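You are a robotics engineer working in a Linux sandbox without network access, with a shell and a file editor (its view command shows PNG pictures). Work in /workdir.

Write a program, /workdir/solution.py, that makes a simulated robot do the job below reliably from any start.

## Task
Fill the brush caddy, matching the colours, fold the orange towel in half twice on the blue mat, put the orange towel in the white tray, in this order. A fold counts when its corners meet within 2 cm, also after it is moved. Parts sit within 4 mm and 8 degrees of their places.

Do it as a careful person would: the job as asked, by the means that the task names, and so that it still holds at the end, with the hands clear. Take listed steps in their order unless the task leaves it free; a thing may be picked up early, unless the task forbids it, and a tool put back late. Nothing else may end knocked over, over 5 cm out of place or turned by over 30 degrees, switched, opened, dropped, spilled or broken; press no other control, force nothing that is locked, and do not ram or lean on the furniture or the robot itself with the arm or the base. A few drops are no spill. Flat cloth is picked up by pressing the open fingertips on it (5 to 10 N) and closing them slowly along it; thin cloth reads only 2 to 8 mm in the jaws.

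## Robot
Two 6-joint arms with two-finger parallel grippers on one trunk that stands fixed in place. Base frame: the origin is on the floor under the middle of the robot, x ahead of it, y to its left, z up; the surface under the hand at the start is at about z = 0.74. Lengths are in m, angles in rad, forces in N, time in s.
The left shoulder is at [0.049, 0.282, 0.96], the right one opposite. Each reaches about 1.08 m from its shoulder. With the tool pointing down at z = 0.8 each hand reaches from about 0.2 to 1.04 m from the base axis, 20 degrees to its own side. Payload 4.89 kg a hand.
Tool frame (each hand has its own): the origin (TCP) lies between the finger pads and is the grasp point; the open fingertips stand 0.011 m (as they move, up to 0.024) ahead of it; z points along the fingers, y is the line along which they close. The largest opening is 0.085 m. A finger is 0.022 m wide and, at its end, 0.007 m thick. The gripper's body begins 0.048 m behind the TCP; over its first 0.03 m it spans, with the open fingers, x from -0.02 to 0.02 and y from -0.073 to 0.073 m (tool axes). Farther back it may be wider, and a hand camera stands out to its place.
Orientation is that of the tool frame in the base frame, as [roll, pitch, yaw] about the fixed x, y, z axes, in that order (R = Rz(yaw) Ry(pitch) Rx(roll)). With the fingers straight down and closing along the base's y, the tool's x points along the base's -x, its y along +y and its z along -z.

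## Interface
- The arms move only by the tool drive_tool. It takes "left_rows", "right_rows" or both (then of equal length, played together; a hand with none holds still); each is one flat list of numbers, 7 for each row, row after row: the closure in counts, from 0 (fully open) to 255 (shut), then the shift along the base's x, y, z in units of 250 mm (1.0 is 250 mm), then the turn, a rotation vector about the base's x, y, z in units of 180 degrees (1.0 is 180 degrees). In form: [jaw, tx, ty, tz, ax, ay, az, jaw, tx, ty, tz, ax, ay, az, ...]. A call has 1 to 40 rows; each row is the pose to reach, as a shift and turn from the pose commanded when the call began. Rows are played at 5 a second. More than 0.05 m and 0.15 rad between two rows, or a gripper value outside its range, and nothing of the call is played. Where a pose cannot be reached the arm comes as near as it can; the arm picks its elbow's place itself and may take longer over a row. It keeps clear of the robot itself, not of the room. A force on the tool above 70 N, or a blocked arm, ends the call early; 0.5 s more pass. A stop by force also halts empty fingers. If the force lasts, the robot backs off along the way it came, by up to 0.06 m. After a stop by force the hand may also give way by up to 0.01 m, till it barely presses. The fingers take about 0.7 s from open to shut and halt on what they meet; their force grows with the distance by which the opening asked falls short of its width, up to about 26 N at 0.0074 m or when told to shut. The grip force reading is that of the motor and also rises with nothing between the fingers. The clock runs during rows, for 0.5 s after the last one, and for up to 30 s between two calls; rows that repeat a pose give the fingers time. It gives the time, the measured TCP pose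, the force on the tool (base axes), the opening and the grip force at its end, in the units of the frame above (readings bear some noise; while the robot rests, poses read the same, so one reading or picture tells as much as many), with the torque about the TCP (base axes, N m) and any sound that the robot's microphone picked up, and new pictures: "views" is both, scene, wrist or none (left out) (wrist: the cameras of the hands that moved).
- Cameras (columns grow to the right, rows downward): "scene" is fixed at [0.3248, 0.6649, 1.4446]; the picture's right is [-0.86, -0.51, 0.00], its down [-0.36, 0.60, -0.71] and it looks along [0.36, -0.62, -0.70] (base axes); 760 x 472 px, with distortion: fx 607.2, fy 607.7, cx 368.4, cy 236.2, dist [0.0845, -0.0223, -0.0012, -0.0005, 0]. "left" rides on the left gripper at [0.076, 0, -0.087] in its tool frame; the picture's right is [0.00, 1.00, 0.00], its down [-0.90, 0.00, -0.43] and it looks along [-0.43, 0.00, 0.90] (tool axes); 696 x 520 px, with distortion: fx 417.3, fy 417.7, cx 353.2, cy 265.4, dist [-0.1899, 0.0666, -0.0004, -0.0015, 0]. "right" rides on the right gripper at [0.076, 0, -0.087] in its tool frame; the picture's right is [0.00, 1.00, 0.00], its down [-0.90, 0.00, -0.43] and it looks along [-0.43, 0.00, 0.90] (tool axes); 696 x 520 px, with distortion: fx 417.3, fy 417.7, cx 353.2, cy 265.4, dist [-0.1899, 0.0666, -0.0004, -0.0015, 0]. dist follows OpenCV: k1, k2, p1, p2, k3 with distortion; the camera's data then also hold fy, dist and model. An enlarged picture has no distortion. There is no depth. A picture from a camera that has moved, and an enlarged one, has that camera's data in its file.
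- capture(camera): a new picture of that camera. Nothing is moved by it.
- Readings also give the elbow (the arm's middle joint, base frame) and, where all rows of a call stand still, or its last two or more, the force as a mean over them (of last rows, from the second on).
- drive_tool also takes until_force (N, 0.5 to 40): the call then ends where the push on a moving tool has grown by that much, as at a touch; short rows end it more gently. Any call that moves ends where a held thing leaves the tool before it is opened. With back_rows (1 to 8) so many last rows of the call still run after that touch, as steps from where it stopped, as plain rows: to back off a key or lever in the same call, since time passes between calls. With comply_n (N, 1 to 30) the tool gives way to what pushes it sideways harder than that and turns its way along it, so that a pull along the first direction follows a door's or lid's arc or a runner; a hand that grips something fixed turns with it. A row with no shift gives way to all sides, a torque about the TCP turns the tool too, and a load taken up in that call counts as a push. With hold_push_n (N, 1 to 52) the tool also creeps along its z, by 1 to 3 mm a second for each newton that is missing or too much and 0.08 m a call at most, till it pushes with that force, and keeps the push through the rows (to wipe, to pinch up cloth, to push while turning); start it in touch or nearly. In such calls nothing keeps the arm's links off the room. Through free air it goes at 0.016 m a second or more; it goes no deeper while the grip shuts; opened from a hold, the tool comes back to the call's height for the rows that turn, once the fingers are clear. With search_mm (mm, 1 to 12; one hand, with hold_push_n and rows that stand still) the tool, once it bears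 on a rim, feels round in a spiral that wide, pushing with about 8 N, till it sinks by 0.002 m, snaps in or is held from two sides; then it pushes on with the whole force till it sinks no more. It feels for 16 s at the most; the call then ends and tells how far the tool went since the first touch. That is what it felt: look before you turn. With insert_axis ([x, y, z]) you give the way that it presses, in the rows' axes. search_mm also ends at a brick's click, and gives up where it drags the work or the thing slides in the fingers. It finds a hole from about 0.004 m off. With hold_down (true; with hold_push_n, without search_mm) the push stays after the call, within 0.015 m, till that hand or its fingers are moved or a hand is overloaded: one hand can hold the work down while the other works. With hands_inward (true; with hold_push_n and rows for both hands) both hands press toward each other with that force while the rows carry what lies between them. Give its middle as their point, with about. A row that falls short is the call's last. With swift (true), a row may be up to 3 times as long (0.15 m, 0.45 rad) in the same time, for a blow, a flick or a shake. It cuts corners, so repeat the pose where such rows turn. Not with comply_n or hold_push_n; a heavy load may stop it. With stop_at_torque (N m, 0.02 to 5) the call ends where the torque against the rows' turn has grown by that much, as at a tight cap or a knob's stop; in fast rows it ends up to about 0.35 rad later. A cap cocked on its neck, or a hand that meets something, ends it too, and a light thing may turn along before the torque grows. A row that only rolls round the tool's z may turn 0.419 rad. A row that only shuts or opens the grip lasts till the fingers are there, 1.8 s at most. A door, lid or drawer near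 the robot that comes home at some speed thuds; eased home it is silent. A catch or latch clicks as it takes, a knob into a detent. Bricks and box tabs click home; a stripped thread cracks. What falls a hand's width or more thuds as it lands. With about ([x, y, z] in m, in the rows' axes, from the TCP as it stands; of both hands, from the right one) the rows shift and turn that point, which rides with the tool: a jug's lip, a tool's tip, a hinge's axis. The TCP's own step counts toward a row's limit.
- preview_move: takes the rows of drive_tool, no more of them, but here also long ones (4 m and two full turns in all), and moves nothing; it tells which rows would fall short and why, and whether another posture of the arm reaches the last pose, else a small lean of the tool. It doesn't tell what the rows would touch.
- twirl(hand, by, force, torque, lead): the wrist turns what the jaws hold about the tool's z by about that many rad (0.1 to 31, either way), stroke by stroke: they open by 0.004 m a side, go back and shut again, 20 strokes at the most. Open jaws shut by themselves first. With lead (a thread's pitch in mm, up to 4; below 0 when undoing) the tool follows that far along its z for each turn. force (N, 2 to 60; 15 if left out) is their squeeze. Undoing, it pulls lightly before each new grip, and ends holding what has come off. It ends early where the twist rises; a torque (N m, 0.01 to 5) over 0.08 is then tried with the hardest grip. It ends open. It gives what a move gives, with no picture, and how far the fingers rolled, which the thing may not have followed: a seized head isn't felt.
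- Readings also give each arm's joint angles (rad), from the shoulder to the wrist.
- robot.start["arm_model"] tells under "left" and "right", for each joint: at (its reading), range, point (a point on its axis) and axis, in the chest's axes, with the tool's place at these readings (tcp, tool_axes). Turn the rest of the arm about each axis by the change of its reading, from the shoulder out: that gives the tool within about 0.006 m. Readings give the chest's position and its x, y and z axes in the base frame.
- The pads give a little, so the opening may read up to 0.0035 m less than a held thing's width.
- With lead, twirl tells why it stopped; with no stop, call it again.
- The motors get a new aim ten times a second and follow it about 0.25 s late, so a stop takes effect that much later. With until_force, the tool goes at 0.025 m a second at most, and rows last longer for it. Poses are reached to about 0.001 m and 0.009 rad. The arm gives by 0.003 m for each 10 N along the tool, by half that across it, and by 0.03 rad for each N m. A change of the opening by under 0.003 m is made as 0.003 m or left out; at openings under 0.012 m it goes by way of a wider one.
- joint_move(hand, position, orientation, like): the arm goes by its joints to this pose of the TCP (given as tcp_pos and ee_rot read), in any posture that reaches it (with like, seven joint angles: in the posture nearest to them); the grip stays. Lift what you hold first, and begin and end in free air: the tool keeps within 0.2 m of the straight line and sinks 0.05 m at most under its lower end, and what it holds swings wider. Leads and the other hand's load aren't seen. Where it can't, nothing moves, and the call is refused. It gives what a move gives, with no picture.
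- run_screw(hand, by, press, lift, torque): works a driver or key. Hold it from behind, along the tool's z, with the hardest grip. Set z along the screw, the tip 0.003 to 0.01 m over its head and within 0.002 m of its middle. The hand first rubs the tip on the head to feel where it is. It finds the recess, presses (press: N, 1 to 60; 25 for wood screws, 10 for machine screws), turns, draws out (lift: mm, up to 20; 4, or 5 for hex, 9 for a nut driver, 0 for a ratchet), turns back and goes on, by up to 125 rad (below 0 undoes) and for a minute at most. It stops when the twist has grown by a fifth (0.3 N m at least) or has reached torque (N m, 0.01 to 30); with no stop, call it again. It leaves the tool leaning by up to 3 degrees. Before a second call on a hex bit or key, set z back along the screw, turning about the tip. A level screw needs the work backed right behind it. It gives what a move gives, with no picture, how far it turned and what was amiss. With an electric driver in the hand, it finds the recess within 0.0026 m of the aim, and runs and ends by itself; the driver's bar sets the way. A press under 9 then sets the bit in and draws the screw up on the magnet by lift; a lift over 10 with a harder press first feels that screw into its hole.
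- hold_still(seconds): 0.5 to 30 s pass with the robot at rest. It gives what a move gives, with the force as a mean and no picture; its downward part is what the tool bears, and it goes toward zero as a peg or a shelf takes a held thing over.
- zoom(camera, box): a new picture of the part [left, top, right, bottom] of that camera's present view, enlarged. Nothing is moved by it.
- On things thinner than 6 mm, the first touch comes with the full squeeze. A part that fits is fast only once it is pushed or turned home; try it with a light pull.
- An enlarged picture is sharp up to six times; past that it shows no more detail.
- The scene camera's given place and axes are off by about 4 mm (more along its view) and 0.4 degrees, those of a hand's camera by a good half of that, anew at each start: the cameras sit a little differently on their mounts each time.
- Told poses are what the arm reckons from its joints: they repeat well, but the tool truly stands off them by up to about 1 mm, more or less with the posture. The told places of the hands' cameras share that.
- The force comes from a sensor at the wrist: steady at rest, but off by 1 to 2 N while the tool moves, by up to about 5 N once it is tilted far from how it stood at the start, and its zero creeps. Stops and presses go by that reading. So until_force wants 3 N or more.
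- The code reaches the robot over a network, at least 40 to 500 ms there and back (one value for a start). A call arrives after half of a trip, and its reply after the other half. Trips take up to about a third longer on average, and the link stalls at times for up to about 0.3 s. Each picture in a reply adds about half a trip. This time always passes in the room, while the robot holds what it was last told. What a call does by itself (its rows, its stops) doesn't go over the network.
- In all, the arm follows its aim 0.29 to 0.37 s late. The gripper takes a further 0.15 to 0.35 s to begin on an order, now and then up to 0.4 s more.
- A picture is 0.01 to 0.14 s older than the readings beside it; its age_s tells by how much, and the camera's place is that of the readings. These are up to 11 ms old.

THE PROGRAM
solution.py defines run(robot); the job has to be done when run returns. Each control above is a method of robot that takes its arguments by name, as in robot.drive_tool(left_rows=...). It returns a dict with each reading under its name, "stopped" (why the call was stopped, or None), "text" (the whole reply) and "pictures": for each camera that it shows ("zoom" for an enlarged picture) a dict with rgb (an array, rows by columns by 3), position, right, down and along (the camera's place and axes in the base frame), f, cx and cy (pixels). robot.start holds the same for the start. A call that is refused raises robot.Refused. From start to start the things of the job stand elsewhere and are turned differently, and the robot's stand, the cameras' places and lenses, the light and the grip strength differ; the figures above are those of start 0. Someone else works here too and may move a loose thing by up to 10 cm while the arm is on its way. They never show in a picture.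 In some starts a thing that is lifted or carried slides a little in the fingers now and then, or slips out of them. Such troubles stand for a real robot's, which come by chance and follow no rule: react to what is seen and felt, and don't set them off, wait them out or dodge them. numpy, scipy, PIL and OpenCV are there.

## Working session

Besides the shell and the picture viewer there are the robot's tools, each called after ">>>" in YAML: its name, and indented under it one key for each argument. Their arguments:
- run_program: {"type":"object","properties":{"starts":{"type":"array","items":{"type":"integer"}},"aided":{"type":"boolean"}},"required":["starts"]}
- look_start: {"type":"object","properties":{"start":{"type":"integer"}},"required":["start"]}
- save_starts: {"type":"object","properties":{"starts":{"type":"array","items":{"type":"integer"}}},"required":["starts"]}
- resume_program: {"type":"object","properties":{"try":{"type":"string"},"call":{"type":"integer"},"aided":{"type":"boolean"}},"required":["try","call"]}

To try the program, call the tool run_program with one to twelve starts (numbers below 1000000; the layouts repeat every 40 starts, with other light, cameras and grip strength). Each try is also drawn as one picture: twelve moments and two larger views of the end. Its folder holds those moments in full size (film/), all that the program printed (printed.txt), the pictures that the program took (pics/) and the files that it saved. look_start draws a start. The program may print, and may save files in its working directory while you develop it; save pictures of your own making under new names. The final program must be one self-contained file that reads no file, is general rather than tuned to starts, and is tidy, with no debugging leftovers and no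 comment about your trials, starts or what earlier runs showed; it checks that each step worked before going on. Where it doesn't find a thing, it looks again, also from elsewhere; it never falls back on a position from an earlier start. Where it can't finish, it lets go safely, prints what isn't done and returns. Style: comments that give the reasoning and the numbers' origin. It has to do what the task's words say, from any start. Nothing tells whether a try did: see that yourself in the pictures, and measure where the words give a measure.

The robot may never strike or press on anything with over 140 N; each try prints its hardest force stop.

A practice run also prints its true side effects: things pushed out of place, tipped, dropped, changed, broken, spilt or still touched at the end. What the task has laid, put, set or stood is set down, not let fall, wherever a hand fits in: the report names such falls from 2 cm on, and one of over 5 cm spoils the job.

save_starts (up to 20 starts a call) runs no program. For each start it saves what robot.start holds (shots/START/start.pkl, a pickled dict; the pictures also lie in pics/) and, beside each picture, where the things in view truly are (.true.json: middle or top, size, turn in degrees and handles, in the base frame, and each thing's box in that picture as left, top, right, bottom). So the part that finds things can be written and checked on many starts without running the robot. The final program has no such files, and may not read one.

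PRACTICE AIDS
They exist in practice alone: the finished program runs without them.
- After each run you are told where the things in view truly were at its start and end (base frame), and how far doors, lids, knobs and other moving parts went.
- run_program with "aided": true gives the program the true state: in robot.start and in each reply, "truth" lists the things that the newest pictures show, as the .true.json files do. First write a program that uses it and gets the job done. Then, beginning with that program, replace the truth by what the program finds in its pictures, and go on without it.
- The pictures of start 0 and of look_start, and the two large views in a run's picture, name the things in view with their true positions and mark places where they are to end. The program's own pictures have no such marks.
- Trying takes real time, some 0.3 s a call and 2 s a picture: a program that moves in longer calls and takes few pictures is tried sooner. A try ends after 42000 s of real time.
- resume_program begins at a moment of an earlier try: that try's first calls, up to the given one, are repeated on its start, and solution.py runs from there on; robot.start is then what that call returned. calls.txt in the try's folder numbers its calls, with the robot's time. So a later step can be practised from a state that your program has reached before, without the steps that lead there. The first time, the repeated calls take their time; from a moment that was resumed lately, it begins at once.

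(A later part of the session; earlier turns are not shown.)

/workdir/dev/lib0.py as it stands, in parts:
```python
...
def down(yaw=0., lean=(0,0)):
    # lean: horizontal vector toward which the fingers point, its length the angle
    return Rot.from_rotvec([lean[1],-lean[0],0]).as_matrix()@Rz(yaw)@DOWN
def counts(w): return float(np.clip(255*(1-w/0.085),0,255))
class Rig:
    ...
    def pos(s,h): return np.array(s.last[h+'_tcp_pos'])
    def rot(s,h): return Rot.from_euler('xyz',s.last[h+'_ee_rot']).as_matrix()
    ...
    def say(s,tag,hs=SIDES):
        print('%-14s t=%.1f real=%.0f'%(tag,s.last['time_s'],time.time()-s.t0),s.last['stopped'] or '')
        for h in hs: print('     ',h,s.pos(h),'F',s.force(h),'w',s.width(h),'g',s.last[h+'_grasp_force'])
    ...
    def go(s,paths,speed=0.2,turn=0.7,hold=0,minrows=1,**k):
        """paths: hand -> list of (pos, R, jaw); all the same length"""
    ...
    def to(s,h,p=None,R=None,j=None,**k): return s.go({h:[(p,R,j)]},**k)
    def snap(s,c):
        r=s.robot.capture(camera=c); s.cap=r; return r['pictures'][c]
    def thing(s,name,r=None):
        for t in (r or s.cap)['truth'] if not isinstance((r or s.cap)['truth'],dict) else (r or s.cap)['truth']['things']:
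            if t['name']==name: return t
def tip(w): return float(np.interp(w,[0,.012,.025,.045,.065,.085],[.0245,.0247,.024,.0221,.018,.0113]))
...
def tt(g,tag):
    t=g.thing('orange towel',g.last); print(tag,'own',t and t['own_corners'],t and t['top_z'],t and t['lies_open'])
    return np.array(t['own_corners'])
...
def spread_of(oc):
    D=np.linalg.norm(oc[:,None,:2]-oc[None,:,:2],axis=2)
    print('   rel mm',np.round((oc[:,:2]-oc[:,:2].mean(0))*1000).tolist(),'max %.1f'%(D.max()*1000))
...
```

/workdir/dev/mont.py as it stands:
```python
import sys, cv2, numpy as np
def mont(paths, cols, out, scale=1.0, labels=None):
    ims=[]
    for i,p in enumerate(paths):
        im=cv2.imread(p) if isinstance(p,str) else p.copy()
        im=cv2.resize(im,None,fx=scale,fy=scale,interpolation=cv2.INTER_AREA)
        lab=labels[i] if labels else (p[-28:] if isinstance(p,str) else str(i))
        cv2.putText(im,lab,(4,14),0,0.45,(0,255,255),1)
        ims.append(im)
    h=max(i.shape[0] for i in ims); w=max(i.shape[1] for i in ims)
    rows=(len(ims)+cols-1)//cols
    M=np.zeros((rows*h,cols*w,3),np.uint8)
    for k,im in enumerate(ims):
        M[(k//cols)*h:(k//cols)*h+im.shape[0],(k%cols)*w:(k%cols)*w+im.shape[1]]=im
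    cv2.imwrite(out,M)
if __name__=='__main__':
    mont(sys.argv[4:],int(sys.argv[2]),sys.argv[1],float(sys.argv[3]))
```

>>> resume_program:
  try: "runs/006_start22"
  call: 32
  aided: true

```text
start 22: the program ran to its end; ended at 138 s after 30 calls; force stops 0; side effects: none; picture: runs/012_start22/film.png
truly, at the start (base frame, m): brush caddy middle [0.839, 0.147, 0.758], turned 55.0 degrees; red dauber brush middle [0.586, 0.222, 0.784], turned -59.0 degrees; green dauber brush middle [0.6, 0.275, 0.784], turned -179.0 degrees; yellow dauber brush middle [0.777, 0.288, 0.784], turned -39.0 degrees; black dauber brush middle [0.52, 0.282, 0.784], turned 22.0 degrees; teal bottle middle [0.717, 0.325, 0.79], turned 38.0 degrees; purple bottle middle [0.652, 0.43, 0.79], turned -142.0 degrees; orange towel middle [0.659, -0.094, 0.759], its own corners [[0.612, 0.005, 0.743], [0.579, -0.113, 0.743], [0.637, -0.237, 0.743], [0.663, -0.001, 0.761]], 29% lying open; blue mat top [0.695, -0.08, 0.74], turned 90.0 degrees; tray top [0.655, -0.43, 0.744], turned -90.0 degrees; white tray middle [0.655, -0.43, 0.755], turned -90.0 degrees
truly, at the end (base frame, m): brush caddy middle [0.839, 0.147, 0.758], turned 55.0 degrees; red dauber brush middle [0.586, 0.222, 0.784], turned -59.0 degrees; green dauber brush middle [0.6, 0.275, 0.784], turned -179.0 degrees; yellow dauber brush middle [0.777, 0.288, 0.784], turned -39.0 degrees; black dauber brush middle [0.52, 0.282, 0.784], turned 22.0 degrees; teal bottle middle [0.717, 0.325, 0.79], turned 38.0 degrees; purple bottle middle [0.652, 0.43, 0.79], turned -142.0 degrees; orange towel middle [0.649, -0.437, 0.762], its own corners [[0.599, -0.368, 0.75], [0.576, -0.397, 0.747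], [0.58, -0.417, 0.747], [0.59, -0.422, 0.747]], 22% lying open; blue mat top [0.695, -0.08, 0.74], turned 90.0 degrees; tray top [0.655, -0.43, 0.744], turned -90.0 degrees; white tray middle [0.655, -0.43, 0.755], turned -90.0 degrees
45] F [-1.2  0.2  6. ] w 0.0512 g 1.4
pinch          t=100.8 real=101 
      right [0.6158 0.0223 0.7686] F [ 0.3 -1.9 10.8] w 0.0128 g 20.3
pinched own [[0.572, 0.052, 0.752], [0.563, 0.046, 0.761], [0.551, -0.253, 0.749], [0.549, -0.252, 0.743]] 0.769 0.48
up             t=102.6 real=110 
      right [0.6148 0.012  0.8031] F [-0.3  0.1 -0.5] w 0.0083 g 21.3
top own [[0.562, -0.077, 0.873], [0.557, -0.086, 0.884], [0.551, -0.252, 0.749], [0.549, -0.252, 0.743]] 0.892 0.29
down own [[0.556, -0.194, 0.787], [0.552, -0.215, 0.795], [0.551, -0.252, 0.749], [0.549, -0.252, 0.743]] 0.805 0.26
fold2 own [[0.554, -0.241, 0.763], [0.553, -0.255, 0.762], [0.55, -0.252, 0.748], [0.548, -0.251, 0.743]] 0.777 0.26
   rel mm [[3.0, 9.0], [2.0, -5.0], [-1.0, -2.0], [-3.0, -1.0]] max 14.0
packet own [[0.554, -0.241, 0.763], [0.553, -0.255, 0.762], [0.55, -0.252, 0.748], [0.548, -0.251, 0.743]] 0.777 0.26
   rel mm [[3.0, 9.0], [2.0, -5.0], [-1.0, -2.0], [-3.0, -1.0]] max 14.0
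touch          t=119.6 real=160 stopped in row 4 (right hand): the force on the tool changed by as much as was asked; the commanded pose now lies on the row's line, as far along as the tool got
      right [ 0.5993 -0.1997  0.774 ] F [-0.8 -0.4  3.6] w 0.0597 g 1.0
pinch          t=125.0 real=195 
      right [ 0.5995 -0.1988  0.7775] F [-0.8  0.  10.9] w 0.0216 g 19.6
pinch own [[0.57, -0.235, 0.759], [0.567, -0.253, 0.756], [0.569, -0.25, 0.748], [0.567, -0.25, 0.743]] 0.782 0.22
   rel mm [[2.0, 12.0], [-1.0, -6.0], [1.0, -3.0], [-1.0, -3.0]] max 18.2
up             t=127.4 real=209 
      right [ 0.6308 -0.1991  0.922 ] F [-1.1  0.7 -0.9] w 0.0177 g 20.2
up own [[0.612, -0.236, 0.889], [0.61, -0.251, 0.881], [0.632, -0.254, 0.871], [0.635, -0.25, 0.859]] 0.927 0.14
over own [[0.598, -0.454, 0.882], [0.58, -0.454, 0.872], [0.582, -0.47, 0.861], [0.588, -0.472, 0.85]] 0.923 0.15
down own [[0.599, -0.392, 0.755], [0.579, -0.394, 0.747], [0.581, -0.422, 0.75], [0.589, -0.424, 0.746]] 0.796 0.2
down           t=133.8 real=249 
      right [ 0.6331 -0.403   0.7925] F [-1.3 -0.6  3.8] w 0.0151 g 15.5
open own [[0.599, -0.368, 0.75], [0.576, -0.397, 0.747], [0.58, -0.417, 0.747], [0.59, -0.422, 0.747]] 0.792 0.22
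open           t=135.9 real=256 
      right [ 0.6335 -0.3825  0.8029] F [-1.1 -0.8  0.4] w 0.0604 g 0.0
end own [[0.599, -0.368, 0.75], [0.576, -0.397, 0.747], [0.58, -0.417, 0.747], [0.59, -0.422, 0.747]] 0.792 0.22
   rel mm [[13.0, 33.0], [-10.0, 4.0], [-6.0, -16.0], [4.0, -21.0]] max 54.7
```

```bash
cd /workdir; R=$(ls -d runs/* | tail -1); grep -v "^      " $R/printed.txt | cut -c1-150 | head -16;  R=$R/pics; python3 dev/mont.py view/a.png 4 0.55 $(ls $R/*right.png | sort | tail -8) 
```

```text
flat own [[0.775, 0.058, 0.747], [0.463, 0.024, 0.744], [0.493, -0.285, 0.743], [0.78, -0.256, 0.743]] 0.764 0.97
low            t=72.1 real=4 
press          t=73.5 real=9 
pinch          t=75.6 real=18 
up             t=76.6 real=23 
hung           t=80.1 real=40 
hung own [[0.526, 0.054, 0.785], [0.484, 0.009, 1.049], [0.485, -0.249, 1.049], [0.528, -0.257, 0.771]] 1.063 0.16
back own [[0.558, 0.059, 0.743], [0.624, 0.01, 0.84], [0.624, -0.251, 0.838], [0.55, -0.258, 0.743]] 0.853 0.52
on             t=86.8 real=75 
on own [[0.558, 0.059, 0.743], [0.583, 0.022, 0.76], [0.577, -0.239, 0.759], [0.548, -0.256, 0.743]] 0.772 0.52
fold1 own [[0.557, 0.06, 0.743], [0.555, 0.048, 0.748], [0.552, -0.257, 0.749], [0.549, -0.256, 0.743]] 0.76 0.51
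  1-0 [ -2. -12.   5.] 2-3 [ 3. -1.  6.]
strip own [[0.557, 0.06, 0.743], [0.555, 0.048, 0.748], [0.552, -0.257, 0.749], [0.549, -0.256, 0.743]] 0.76 0.51
low            t=97.3 real=89 
press          t=98.7 real=92 
pinch          t=100.8 real=101 
```

View /workdir/view/a.png

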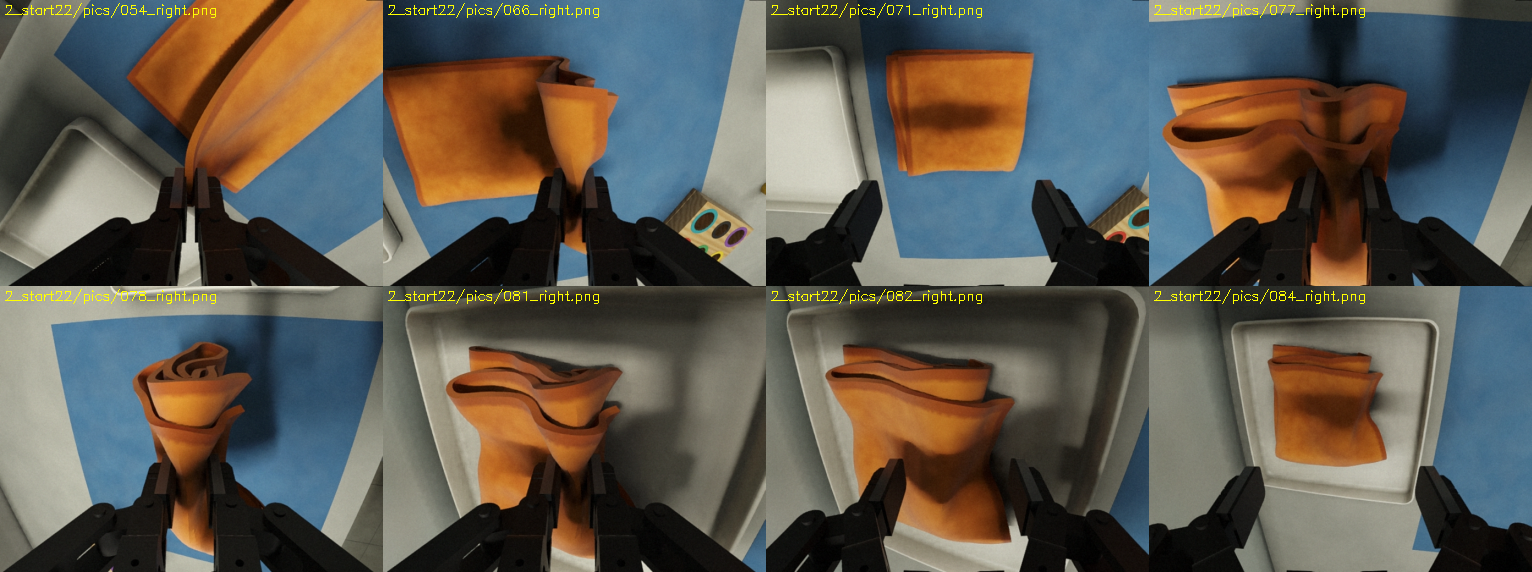

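```bash
cd /workdir && sed -n '50,56p' runs/012_start22/calls.txt; cat >> dev/lib0.py <<'E'
def transfer2(g,w=.06,margin=.022,side=.065,tilt=0.,slide=.02,push=10,lean=.45,endlean=.15,rel=.004):
    h='right'; oc=tt(g,'packet'); spread_of(oc); tray=np.array(g.thing('white tray',g.scene)['centre'])
    T=g.thing('orange towel',g.last); ce=np.array(T['centre']); d=np.array([0,-1.]); print(T['corners'])
    edge=np.array([oc[:,0].mean()+side,max(c[1] for c in T['corners'])+.003])
    c=edge+d*(margin+w/2-tilt*tip(w))
    g.go({h:[([*c,.83],down(0,d*tilt),counts(w)),([*c,.74+.02+tip(w)],None,None)]})
    g.to(h,[*c,.74+.006+tip(w)],speed=.02,until_force=6); g.say('touch',[h])
    g.to(h,minrows=2,hold_push_n=push,views='wrist')
    g.to(h,g.pos(h)+[*(d*slide),0],None,255,minrows=8,hold=3,hold_push_n=push,views='wrist'); g.say('pinch',[h]); spread_of(tt(g,'pinch'))
    f=g.pos(h)+g.rot(h)[:,2]*.0245
    free=f[1]-oc[:,1].mean(); print('free',free)
    def at(p,t):
        R=down(0,d*t); return (np.array(p)-R[:,2]*.0245,R,None)
    H=free+.055
    g.go({h:[at(f+[0,-.005,.04],.15),at(f+[0,-.04,H],lean)]},speed=.1,views='wrist'); g.say('up',[h]); tt(g,'up')
    q=np.array([*(tray[:2]+f[:2]-ce[:2]+[0,.005]),f[2]+.004])
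    g.go({h:[at(q+[0,-free-.005,H],lean)]},speed=.12); tt(g,'over')
    g.go({h:[at(q+[0,-free-.005,free+.01],lean),at(q+[0,-free*.45,free*.65],lean)]},speed=.08,views='wrist'); tt(g,'half')
    g.go({h:[at(q+[0,-.012,.025],(lean+endlean)/2),at(q+[0,0,rel],endlean)]},speed=.08,views='wrist'); spread_of(tt(g,'down')); g.say('down',[h])
    g.to(h,g.pos(h)+[0,.02,.012],None,counts(.06),minrows=4,hold=2,views='wrist'); g.say('open',[h])
    g.go({h:[(g.pos(h)+[0,0,.06],None,None),([q[0]-.04,q[1]+.02,.93],down(0,d*.2),0)]},views='wrist'); spread_of(tt(g,'end'))
E
cat > dev/e6.py <<'E'
def run(robot):
    g=Rig(robot); g.snap('scene'); g.scene=g.cap
    transfer2(g)
E
cat dev/lib0.py dev/e6.py > solution.py
```

```text
50 107.5 s drive_tool
51 109.0 s drive_tool
52 111.7 s drive_tool
53 113.7 s drive_tool
54 118.0 s drive_tool
55 119.6 s drive_tool
56 120.8 s drive_tool
```

```bash
cd /workdir && ls && ls dev runs && cat dev/lib0.py && cat dev/e6.py
```

```text
dev
pics
runs
shots
solution.py
src
start0
view
dev:
e1.py
e2.py
e3.py
e4.py
e5.py
e6.py
e7.py
geo.py
lib0.py
mont.py
t1.py
t2.py

runs:
003_start1
004_start22
005_start22
006_start22
007_start22
008_start22
009_start22
010_start22
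011_start22
012_start22
import time, pickle
import numpy as np, cv2
from scipy.spatial.transform import Rotation as Rot
np.set_printoptions(precision=4, suppress=True, linewidth=200)
SIDES=('left','right')
DOWN=np.diag([-1.,1.,-1.])
def Rz(a): return Rot.from_rotvec([0,0,a]).as_matrix()
def down(yaw=0., lean=(0,0)):
    # lean: horizontal vector toward which the fingers point, its length the angle
    return Rot.from_rotvec([lean[1],-lean[0],0]).as_matrix()@Rz(yaw)@DOWN
def counts(w): return float(np.clip(255*(1-w/0.085),0,255))
class Rig:
    def __init__(s,robot):
        s.robot=robot; s.last=robot.start; s.jaw={}
        for h in SIDES:
            w=s.width(h); s.jaw[h]=255. if w<0.012 else counts(w)
        s.t0=time.time()
    def pos(s,h): return np.array(s.last[h+'_tcp_pos'])
    def rot(s,h): return Rot.from_euler('xyz',s.last[h+'_ee_rot']).as_matrix()
    def width(s,h): return s.last[h+'_grip_width']
    def force(s,h): return np.array(s.last[h+'_contact_force'])
    def say(s,tag,hs=SIDES):
        print('%-14s t=%.1f real=%.0f'%(tag,s.last['time_s'],time.time()-s.t0),s.last['stopped'] or '')
        for h in hs: print('     ',h,s.pos(h),'F',s.force(h),'w',s.width(h),'g',s.last[h+'_grasp_force'])
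    def drive(s,**k):
        s.last=s.robot.drive_tool(**k); return s.last
    def go(s,paths,speed=0.2,turn=0.7,hold=0,minrows=1,**k):
        """paths: hand -> list of (pos, R, jaw); all the same length"""
        rows={h:[] for h in paths}
        cur={h:(s.pos(h),s.rot(h),s.jaw[h]) for h in paths}
        for i in range(len(next(iter(paths.values())))):
            n=minrows; seg={}
            for h in paths:
                p,R,j=paths[h][i]; p0,R0,j0=cur[h]
                p=p0 if p is None else np.array(p,float); R=R0 if R is None else R; j=j0 if j is None else j
                rv=Rot.from_matrix(R@R0.T).as_rotvec()
                n=max(n,int(np.ceil(np.linalg.norm(p-p0)/(speed/5)-1e-6)),int(np.ceil(np.linalg.norm(rv)/(turn/5)-1e-6)))
                seg[h]=(p0,p,R0,rv,j0,j); cur[h]=(p,R,j)
            for h in paths:
                p0,p,R0,rv,j0,j=seg[h]
                for t in np.arange(1,n+1)/n:
                    rows[h].append((p0+t*(p-p0),Rot.from_rotvec(t*rv).as_matrix()@R0,j0+t*(j-j0)))
        for h in paths: rows[h]+= [rows[h][-1]]*hold
        base={h:(s.pos(h),s.rot(h)) for h in paths}
        N=len(next(iter(rows.values())))
        for a in range(0,N,40):
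            args={}
            for h in paths:
                f=[]
                for p,R,j in rows[h][a:a+40]:
                    f+=[int(round(j)),*((p-base[h][0])/.25),*(Rot.from_matrix(R@base[h][1].T).as_rotvec()/np.pi)]
                args[h+'_rows']=[float(x) for x in f]
                base[h]=(p,R); s.jaw[h]=j
            kk=dict(k)
            if a+40<N: kk.pop('views',None)
            s.drive(**args,**kk)
            if s.last['stopped']: break
        return s.last
    def to(s,h,p=None,R=None,j=None,**k): return s.go({h:[(p,R,j)]},**k)
    def snap(s,c):
        r=s.robot.capture(camera=c); s.cap=r; return r['pictures'][c]
    def thing(s,name,r=None):
        for t in (r or s.cap)['truth'] if not isinstance((r or s.cap)['truth'],dict) else (r or s.cap)['truth']['things']:
            if t['name']==name: return t
def tip(w): return float(np.interp(w,[0,.012,.025,.045,.065,.085],[.0245,.0247,.024,.0221,.018,.0113]))
def unit(v): v=np.array(v,float); return v/np.linalg.norm(v)
def yaw_for(h,d):
    a=np.arctan2(d[1],d[0])+(np.pi/2 if h=='left' else -np.pi/2)
    return (a+np.pi)%(2*np.pi)-np.pi
def tw(g,tag,cam='scene'):
    g.snap(cam); t=g.thing('orange towel')
    print(tag,'own',t and t['own_corners'],t and t['top_z'],t and t['lies_open'])
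    return t and np.array(t['own_corners'])
def pinch(g,spec,w=.04,inner=.032,zc=.004,push=7,slide=.004,n=8,views=None):
    """spec: hand -> (corner xy, inward dir, R)"""
    over={};low={};shut={}
    for h,(c,d,R) in spec.items():
        d=unit(d); q=np.array(c[:2])+d*(inner-w/2)
        z=.74+zc+tip(w)
        over[h]=[([*q,z+.06],R,counts(w)),([*q,z+.015],R,counts(w))]
        low[h]=[([*q,z+.0005],R,counts(w))]
        shut[h]=(q+d*slide)
    g.go(over); g.go(low,speed=.03); g.say('low',list(spec))
    kw={'views':views} if views else {}
    g.go({h:[(None,None,None)] for h in spec},minrows=3,hold_push_n=push); g.say('press',list(spec))
    g.go({h:[([*shut[h],g.pos(h)[2]],None,255)] for h in spec},minrows=n,hold=3,hold_push_n=push,**kw); g.say('pinch',list(spec))
def pinch(g,spec,w=.05,inner=.045,zc=.004,push=7,slide=0.,n=4,views=None,tilt=0.05):
    """spec: hand -> (corner xy, inward dir, yaw)"""
    over={};low={};shut={}
    for h,(c,d,yaw) in spec.items():
        d=unit(d); q=np.array(c[:2])+d*(inner-w/2-tilt*tip(w))
        R=down(yaw,d*tilt)
        z=.74+zc+tip(w)-tilt*w/2
        over[h]=[([*q,z+.06],R,counts(w)),([*q,z+.012],R,counts(w))]
        low[h]=[([*q,z+.001],R,counts(w))]
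        shut[h]=(q+d*slide)
    g.go(over); g.go(low,speed=.02); g.say('low',list(spec))
    kw={'views':views} if views else {}
    g.go({h:[(None,None,None)] for h in spec},minrows=3,hold_push_n=push); g.say('press',list(spec))
    g.go({h:[(None if not slide else [*shut[h],g.pos(h)[2]],None,255)] for h in spec},minrows=n,hold=1,hold_push_n=push,**kw); g.say('pinch',list(spec))
def tt(g,tag):
    t=g.thing('orange towel',g.last); print(tag,'own',t and t['own_corners'],t and t['top_z'],t and t['lies_open'])
    return np.array(t['own_corners'])
def release(g,spec,zc=.009,w=.05,stroke=.045):
    """spec: hand -> inward dir"""
    P={}
    for h,d in spec.items():
        d=np.array([*unit(d),0]); p=g.pos(h); 
        a=p-d*w/2; a[2]=.74+zc+tip(w); b=a-d*stroke
        P[h]=[(a,None,counts(w)),(b,None,None),(b+[0,0,.04],None,None)]
    g.go(P,speed=.06)
def spread_of(oc):
    D=np.linalg.norm(oc[:,None,:2]-oc[None,:,:2],axis=2)
    print('   rel mm',np.round((oc[:,:2]-oc[:,:2].mean(0))*1000).tolist(),'max %.1f'%(D.max()*1000))
def fold1(g,bias=.008):
    oc=tt(g,'flat'); mat=np.array(g.thing('blue mat',g.scene)['top'])
    D={'left':[1,-1],'right':[1,1]}
    C={'left':oc[1],'right':oc[2]}
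    pinch(g,{h:(C[h],D[h],yaw_for(h,D[h])) for h in SIDES},n=6,slide=.01)
    g.go({h:[(g.pos(h)+[0,0,.02],None,None)] for h in SIDES}); g.say('up')
    y=mat[1]-.04; x=mat[0]; s=.13; xn=x-.17
    def both(W,**k): g.go({'left':[([a,y+s,z],down(np.pi/4),None) for a,z in W],'right':[([a,y-s,z],down(-np.pi/4),None) for a,z in W]},**k)
    both([(xn+.05,.95),(xn-.01,1.07)],speed=.15,hold=2); g.say('hung'); tt(g,'hung')
    both([(xn,1.045),(xn+.17,.905),(xn+.09,.86)],speed=.12,views='wrist'); oc=tt(g,'back')
    m=(oc[0]+oc[3])[:2]/2; u=unit((oc[0]-oc[3])[:2]); n=np.array([u[1],-u[0]])
    g.go({h:[([*(m+u*(sg*s-bias)+n*.027),.74+.016+.0245],None,None)] for h,sg in (('left',1),('right',-1))},speed=.1); g.say('on'); tt(g,'on')
    release(g,D,zc=.015); oc=tt(g,'fold1'); print('  1-0',(oc[1]-oc[0])*1000,'2-3',(oc[2]-oc[3])*1000)
def fold2(g):
    h='right'; oc=tt(g,'strip')
    c=(oc[0]+oc[1])[:2]/2; e=(oc[2]+oc[3])[:2]/2; d=unit(e-c); n=np.array([-d[1],d[0]]); c=c+n*.06
    yaw=yaw_for('left',d)
    g.go({'right':[(g.pos('right')+[0,0,.1],None,None),([*c,.9],down(yaw),counts(.05))],'left':[(g.pos('left')+[0,.1,.2],None,None),([.55,.33,1.0],down(-.8),0)]})
    pinch(g,{h:(c,d,yaw)},n=6,slide=.012,zc=.007,tilt=.1,push=9); tt(g,'pinched')
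    g.to(h,g.pos(h)+[*(d*.01),.04]); g.say('up',[h])
    def at(s,z,t): 
        R=down(yaw,-d*t); return (np.array([*(c+d*s),.74+z])-R[:,2]*.0245,R,None)
    g.go({h:[at(.08,.10,0),at(.15,.125,.2)]},speed=.12,views='wrist'); oc=tt(g,'top')
    L=((oc[2]+oc[3])[:2]/2-c)@d
    g.go({h:[at(.22,.09,.5),at(L-.045,.035,.7)]},speed=.12); tt(g,'down')
    g.to(h,None,None,counts(.03),hold=1)
    g.go({h:[(at(L+.02,.04,.7)[0],None,None),(at(L+.02,.1,.7)[0],None,None)]},speed=.08)
    g.to(h,[c[0],e[1]+.08,.93],down(0),0,views='wrist'); spread_of(tt(g,'fold2'))
def transfer(g,mode,w=.06,margin=.017,side=.05,rel=.012):
    h='right'; oc=tt(g,'packet'); spread_of(oc); tray=np.array(g.thing('white tray',g.scene)['centre'])
    k=oc[:,:2].mean(0); ce=np.array(g.thing('orange towel',g.last)['centre'][:2])
    ex,ey=np.array([1.,0]),np.array([0,1.])
    d,n=(ex,ey) if mode=='near' else (ey,ex)
    c=k+d*(margin+w/2)+n*side
    yaw=np.pi/2 if mode=='near' else 0
    g.go({h:[([*c,.83],down(yaw),counts(w)),([*c,.74+.02+tip(w)],None,None)]})
    g.to(h,[*c,.74+.008+tip(w)],speed=.02,until_force=6); g.say('touch',[h])
    g.to(h,minrows=2,hold_push_n=10)
    g.to(h,None,None,255,minrows=4,hold=1,hold_push_n=10,views='wrist'); g.say('pinch',[h]); spread_of(tt(g,'pinch'))
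    f=g.pos(h)+g.rot(h)[:,2]*.0245
    Q=Rz(-np.pi/2)[:2,:2]; d2=Q@d
    def at(p,y,l):
        R=down(y,l); return (np.array(p)-R[:,2]*.0245,R,None)
    wall=np.array([0,-.15])*(mode!='near')
    g.go({h:[at(f+[*(d*.005),.04],yaw,d*.1),at(f+[*(d*.04),.15],yaw,d*.3)]},speed=.1,views='wrist'); g.say('up',[h]); tt(g,'up')
    q=np.array([*(tray[:2]+[0,.01]+Q@(k+d*(margin+w*.8)+n*side-ce)),f[2]+.004]); y2=yaw-np.pi/2
    g.go({h:[at(q+[*(d2*.06),.14],y2,d2*.5+wall)]},speed=.12,hold=1); tt(g,'over')
    g.go({h:[at(q+[*(d2*.06),.09],y2,d2*.6+wall),at(q+[*(d2*.03),.05],y2,d2*.6+wall),at(q+[0,0,rel],y2,d2*.4+wall)]},speed=.08,views='wrist'); tt(g,'down'); g.say('down',[h])
    g.to(h,g.pos(h)+[*(-d2*.02),.012],None,counts(.06),minrows=4,hold=2,views='wrist'); tt(g,'open'); g.say('open',[h])
    g.go({h:[(g.pos(h)+[0,0,.06],None,None),([tray[0]-.03,tray[1]+.05,.93],down(0,[0,-.2]),0)]},views='wrist'); spread_of(tt(g,'end'))
def fold1(g,bias=.008):
    oc=tt(g,'flat'); mat=np.array(g.thing('blue mat',g.scene)['top'])
    u=unit((oc[1]-oc[2])[:2]); n=np.array([u[1],-u[0]])
    D={'left':n-u,'right':n+u}
    C={'left':oc[1],'right':oc[2]}
    pinch(g,{h:(C[h],D[h],yaw_for(h,D[h])) for h in SIDES},n=6,slide=.012)
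    g.go({h:[(g.pos(h)+[0,0,.02],None,None)] for h in SIDES}); g.say('up')
    y=mat[1]-.04; x=mat[0]; s=.13; xn=x-.17
    def both(W,**k): g.go({'left':[([a,y+s,z],down(np.radians(t)),None) for a,z,t in W],'right':[([a,y-s,z],down(-np.radians(t)),None) for a,z,t in W]},**k)
    both([(xn+.05,.95,70),(xn-.04,1.07,100)],speed=.15,hold=2); g.say('hung'); tt(g,'hung')
    both([(xn+.06,1.035,100),(xn+.13,.99,100),(xn+.18,.91,45),(xn+.10,.86,45)],speed=.12,views='wrist'); oc=tt(g,'back')
    m=(oc[0]+oc[3])[:2]/2; u=unit((oc[0]-oc[3])[:2]); n=np.array([u[1],-u[0]]); a=np.arctan2(n[1],n[0])
    g.go({h:[([*(m+u*(sg*s-bias)+n*.027),.74+.016+.0245],down(a+sg*np.pi/4),None)] for h,sg in (('left',1),('right',-1))},speed=.1); g.say('on'); tt(g,'on')
    release(g,{'left':n-u,'right':n+u},zc=.015); oc=tt(g,'fold1'); print('  1-0',(oc[1]-oc[0])*1000,'2-3',(oc[2]-oc[3])*1000)
def transfer2(g,w=.06,margin=.022,side=.065,tilt=0.,slide=.02,push=10,lean=.45,endlean=.15,rel=.004):
    h='right'; oc=tt(g,'packet'); spread_of(oc); tray=np.array(g.thing('white tray',g.scene)['centre'])
    T=g.thing('orange towel',g.last); ce=np.array(T['centre']); d=np.array([0,-1.]); print(T['corners'])
    edge=np.array([oc[:,0].mean()+side,max(c[1] for c in T['corners'])+.003])
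    c=edge+d*(margin+w/2-tilt*tip(w))
    g.go({h:[([*c,.83],down(0,d*tilt),counts(w)),([*c,.74+.02+tip(w)],None,None)]})
    g.to(h,[*c,.74+.006+tip(w)],speed=.02,until_force=6); g.say('touch',[h])
    g.to(h,minrows=2,hold_push_n=push,views='wrist')
    g.to(h,g.pos(h)+[*(d*slide),0],None,255,minrows=8,hold=3,hold_push_n=push,views='wrist'); g.say('pinch',[h]); spread_of(tt(g,'pinch'))
    f=g.pos(h)+g.rot(h)[:,2]*.0245
    free=f[1]-oc[:,1].mean(); print('free',free)
    def at(p,t):
        R=down(0,d*t); return (np.array(p)-R[:,2]*.0245,R,None)
    H=free+.055
    g.go({h:[at(f+[0,-.005,.04],.15),at(f+[0,-.04,H],lean)]},speed=.1,views='wrist'); g.say('up',[h]); tt(g,'up')
    q=np.array([*(tray[:2]+f[:2]-ce[:2]+[0,.005]),f[2]+.004])
    g.go({h:[at(q+[0,-free-.005,H],lean)]},speed=.12); tt(g,'over')
    g.go({h:[at(q+[0,-free-.005,free+.01],lean),at(q+[0,-free*.45,free*.65],lean)]},speed=.08,views='wrist'); tt(g,'half')
    g.go({h:[at(q+[0,-.012,.025],(lean+endlean)/2),at(q+[0,0,rel],endlean)]},speed=.08,views='wrist'); spread_of(tt(g,'down')); g.say('down',[h])
    g.to(h,g.pos(h)+[0,.02,.012],None,counts(.06),minrows=4,hold=2,views='wrist'); g.say('open',[h])
    g.go({h:[(g.pos(h)+[0,0,.06],None,None),([q[0]-.04,q[1]+.02,.93],down(0,d*.2),0)]},views='wrist'); spread_of(tt(g,'end'))
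def run(robot):
    g=Rig(robot); g.snap('scene'); g.scene=g.cap
    transfer2(g)
```

```bash
cd /workdir && cat dev/geo.py dev/mont.py && cat shots/22/pics/000_scene.true.json | head -150
```

```text
import numpy as np, cv2, json, pickle
def cam(p):
    R=np.array([p['right'],p['down'],p['along']],float)
    K=np.array([[p['f'],0,p['cx']],[0,p.get('fy',p['f']),p['cy']],[0,0,1]],float)
    d=np.array(p.get('dist',[0]*5),float)
    return np.array(p['position'],float),R,K,d
def project(p,P):
    o,R,K,d=cam(p)
    Q=(np.asarray(P,float)-o)@R.T
    x=Q[...,0]/Q[...,2]; y=Q[...,1]/Q[...,2]
    r2=x*x+y*y
    k=1+d[0]*r2+d[1]*r2*r2+d[4]*r2**3
    xd=x*k+2*d[2]*x*y+d[3]*(r2+2*x*x); yd=y*k+d[2]*(r2+2*y*y)+2*d[3]*x*y
    return np.stack([K[0,0]*xd+K[0,2],K[1,1]*yd+K[1,2]],-1)
def topview(p,c,half,res,z):
    # rows: x ascending (down), cols: y ascending (right) - like the wrist camera
    n=int(2*half/res)
    a=(np.arange(n)+.5)*res-half
    X,Y=np.meshgrid(c[0]+a,c[1]+a,indexing='ij')
    uv=project(p,np.stack([X,Y,np.full_like(X,z)],-1)).astype(np.float32)
    return cv2.remap(p['rgb'],uv[...,0],uv[...,1],cv2.INTER_CUBIC)
def truth(s):
    T={}
    for c in ['scene','left','right']:
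        for t in json.load(open(f'/workdir/shots/{s}/pics/000_{c}.true.json'))['things']:
            T[t['name']]=t
    return T
def start(s): return pickle.load(open(f'/workdir/shots/{s}/start.pkl','rb'))
import sys, cv2, numpy as np
def mont(paths, cols, out, scale=1.0, labels=None):
    ims=[]
    for i,p in enumerate(paths):
        im=cv2.imread(p) if isinstance(p,str) else p.copy()
        im=cv2.resize(im,None,fx=scale,fy=scale,interpolation=cv2.INTER_AREA)
        lab=labels[i] if labels else (p[-28:] if isinstance(p,str) else str(i))
        cv2.putText(im,lab,(4,14),0,0.45,(0,255,255),1)
        ims.append(im)
    h=max(i.shape[0] for i in ims); w=max(i.shape[1] for i in ims)
    rows=(len(ims)+cols-1)//cols
    M=np.zeros((rows*h,cols*w,3),np.uint8)
    for k,im in enumerate(ims):
        M[(k//cols)*h:(k//cols)*h+im.shape[0],(k%cols)*w:(k%cols)*w+im.shape[1]]=im
    cv2.imwrite(out,M)
if __name__=='__main__':
    mont(sys.argv[4:],int(sys.argv[2]),sys.argv[1],float(sys.argv[3]))
{"time_s": 0.0, "things": [{"name": "brush caddy", "centre": [0.839, 0.147, 0.758], "size": [0.17, 0.115, 0.036], "yaw": 55.0, "tilt": 0, "foot_top_z": [0.74, 0.776], "box": [262, 253, 344, 332]}, {"name": "red dauber brush", "centre": [0.586, 0.222, 0.784], "size": [0.027, 0.027, 0.088], "yaw": -59.0, "tilt": 0, "foot_top_z": [0.74, 0.828], "box": [401, 302, 415, 328]}, {"name": "green dauber brush", "centre": [0.6, 0.275, 0.784], "size": [0.027, 0.027, 0.088], "yaw": -179.0, "tilt": 0, "foot_top_z": [0.74, 0.828], "box": [395, 324, 409, 351]}, {"name": "yellow dauber brush", "centre": [0.777, 0.288, 0.784], "size": [0.027, 0.027, 0.088], "yaw": -39.0, "tilt": 0, "foot_top_z": [0.74, 0.828], "box": [314, 328, 330, 354]}, {"name": "black dauber brush", "centre": [0.52, 0.282, 0.784],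 "size": [0.027, 0.027, 0.088], "yaw": 22.0, "tilt": 0, "foot_top_z": [0.74, 0.828], "box": [430, 328, 447, 354]}, {"name": "teal bottle", "centre": [0.717, 0.325, 0.79], "size": [0.035, 0.035, 0.1], "yaw": 38.0, "tilt": 0, "foot_top_z": [0.74, 0.84], "box": [340, 344, 357, 373]}, {"name": "purple bottle", "centre": [0.652, 0.43, 0.79], "size": [0.035, 0.035, 0.1], "yaw": -142.0, "tilt": 0, "foot_top_z": [0.74, 0.84], "box": [368, 398, 387, 426]}, {"name": "orange towel", "centre": [0.659, -0.094, 0.759], "corners": [[0.577, -0.024, 0.755], [0.637, -0.237, 0.743], [0.707, -0.208, 0.756], [0.72, 0.012, 0.757]], "top_z": 0.809, "own_corners": [[0.612, 0.005, 0.743], [0.579, -0.113, 0.743], [0.637, -0.237, 0.743], [0.663, -0.001, 0.761]], "lies_open": 0.29, "box": [352, 184, 408, 250]}, {"name": "blue mat", "top": [0.695, -0.08, 0.74], "size": [0.42, 0.42], "yaw": 90.0}, {"name": "tray", "top": [0.655, -0.43, 0.744], "size": [0.229, 0.229], "yaw": -90.0}, {"name": "white tray", "centre": [0.655, -0.43, 0.755], "size": [0.235, 0.235, 0.03], "yaw": -90.0, "tilt": 0, "foot_top_z": [0.74, 0.77], "box": [343, 112, 418, 167]}]}
```

>>> resume_program:
  try: "runs/012_start22"
  call: 53
  aided: true

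```text
start 22: the program ran to its end; ended at 136 s after 11 calls; force stops 0; side effects: none; picture: runs/013_start22/film.png
truly, at the start (base frame, m): brush caddy middle [0.839, 0.147, 0.758], turned 55.0 degrees; red dauber brush middle [0.586, 0.222, 0.784], turned -59.0 degrees; green dauber brush middle [0.6, 0.275, 0.784], turned -179.0 degrees; yellow dauber brush middle [0.777, 0.288, 0.784], turned -39.0 degrees; black dauber brush middle [0.52, 0.282, 0.784], turned 22.0 degrees; teal bottle middle [0.717, 0.325, 0.79], turned 38.0 degrees; purple bottle middle [0.652, 0.43, 0.79], turned -142.0 degrees; orange towel middle [0.659, -0.094, 0.759], its own corners [[0.612, 0.005, 0.743], [0.579, -0.113, 0.743], [0.637, -0.237, 0.743], [0.663, -0.001, 0.761]], 29% lying open; blue mat top [0.695, -0.08, 0.74], turned 90.0 degrees; tray top [0.655, -0.43, 0.744], turned -90.0 degrees; white tray middle [0.655, -0.43, 0.755], turned -90.0 degrees
truly, at the end (base frame, m): brush caddy middle [0.839, 0.147, 0.758], turned 55.0 degrees; red dauber brush middle [0.586, 0.222, 0.784], turned -59.0 degrees; green dauber brush middle [0.6, 0.275, 0.784], turned -179.0 degrees; yellow dauber brush middle [0.777, 0.288, 0.784], turned -39.0 degrees; black dauber brush middle [0.52, 0.282, 0.784], turned 22.0 degrees; teal bottle middle [0.717, 0.325, 0.79], turned 38.0 degrees; purple bottle middle [0.652, 0.43, 0.79], turned -142.0 degrees; orange towel middle [0.651, -0.426, 0.758], its own corners [[0.571, -0.478, 0.765], [0.57, -0.49, 0.761], [0.567, -0.49, 0.747], [0.575, -0.468, 0.747]], 25% lying open; blue mat top [0.695, -0.08, 0.74], turned 90.0 degrees; tray top [0.655, -0.43, 0.744], turned -90.0 degrees; white tray middle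 [0.655, -0.43, 0.755], turned -90.0 degrees
packet own [[0.554, -0.241, 0.763], [0.553, -0.255, 0.762], [0.55, -0.252, 0.748], [0.548, -0.251, 0.743]] 0.777 0.26
   rel mm [[3.0, 9.0], [2.0, -5.0], [-1.0, -2.0], [-3.0, -1.0]] max 14.0
[[0.55, -0.094, 0.745], [0.548, -0.251, 0.743], [0.704, -0.26, 0.749], [0.705, -0.103, 0.748]]
touch          t=117.2 real=10 stopped in row 4 (right hand): the force on the tool changed by as much as was asked; the commanded pose now lies on the row's line, as far along as the tool got
      right [ 0.6169 -0.143   0.7734] F [-1.2 -0.6  4.2] w 0.0604 g 0.7
pinch          t=121.5 real=38 
      right [ 0.6172 -0.1619  0.7768] F [ 1.8  2.9 10.8] w 0.0196 g 19.7
pinch own [[0.55, -0.234, 0.764], [0.549, -0.247, 0.761], [0.547, -0.243, 0.748], [0.545, -0.243, 0.743]] 0.794 0.21
   rel mm [[2.0, 8.0], [1.0, -5.0], [-1.0, -1.0], [-3.0, -1.0]] max 13.0
free 0.08793784321716588
up             t=124.2 real=58 
      right [ 0.6165 -0.1919  0.913 ] F [-1.  -0.5 -0.3] w 0.0168 g 18.6
up own [[0.539, -0.239, 0.854], [0.537, -0.233, 0.828], [0.536, -0.218, 0.817], [0.549, -0.199, 0.796]] 0.926 0.13
over own [[0.571, -0.536, 0.861], [0.569, -0.526, 0.834], [0.569, -0.51, 0.824], [0.585, -0.49, 0.804]] 0.933 0.13
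half own [[0.571, -0.487, 0.777], [0.567, -0.49, 0.76], [0.565, -0.485, 0.747], [0.575, -0.469, 0.747]] 0.848 0.16
down own [[0.573, -0.471, 0.767], [0.57, -0.484, 0.762], [0.568, -0.485, 0.747], [0.577, -0.462, 0.747]] 0.803 0.21
   rel mm [[1.0, 5.0], [-2.0, -9.0], [-4.0, -10.0], [5.0, 13.0]] max 24.7
down           t=131.8 real=92 
      right [ 0.6493 -0.4051  0.7866] F [-0.7 -1.3  4.3] w 0.0168 g 17.5
open           t=133.8 real=100 
      right [ 0.6484 -0.385   0.7966] F [-1.  -0.9  0.2] w 0.06 g 0.1
end own [[0.571, -0.478, 0.765], [0.57, -0.49, 0.761], [0.567, -0.49, 0.747], [0.575, -0.468, 0.747]] 0.778 0.25
   rel mm [[0.0, 4.0], [-1.0, -9.0], [-4.0, -9.0], [4.0, 13.0]] max 23.4
```

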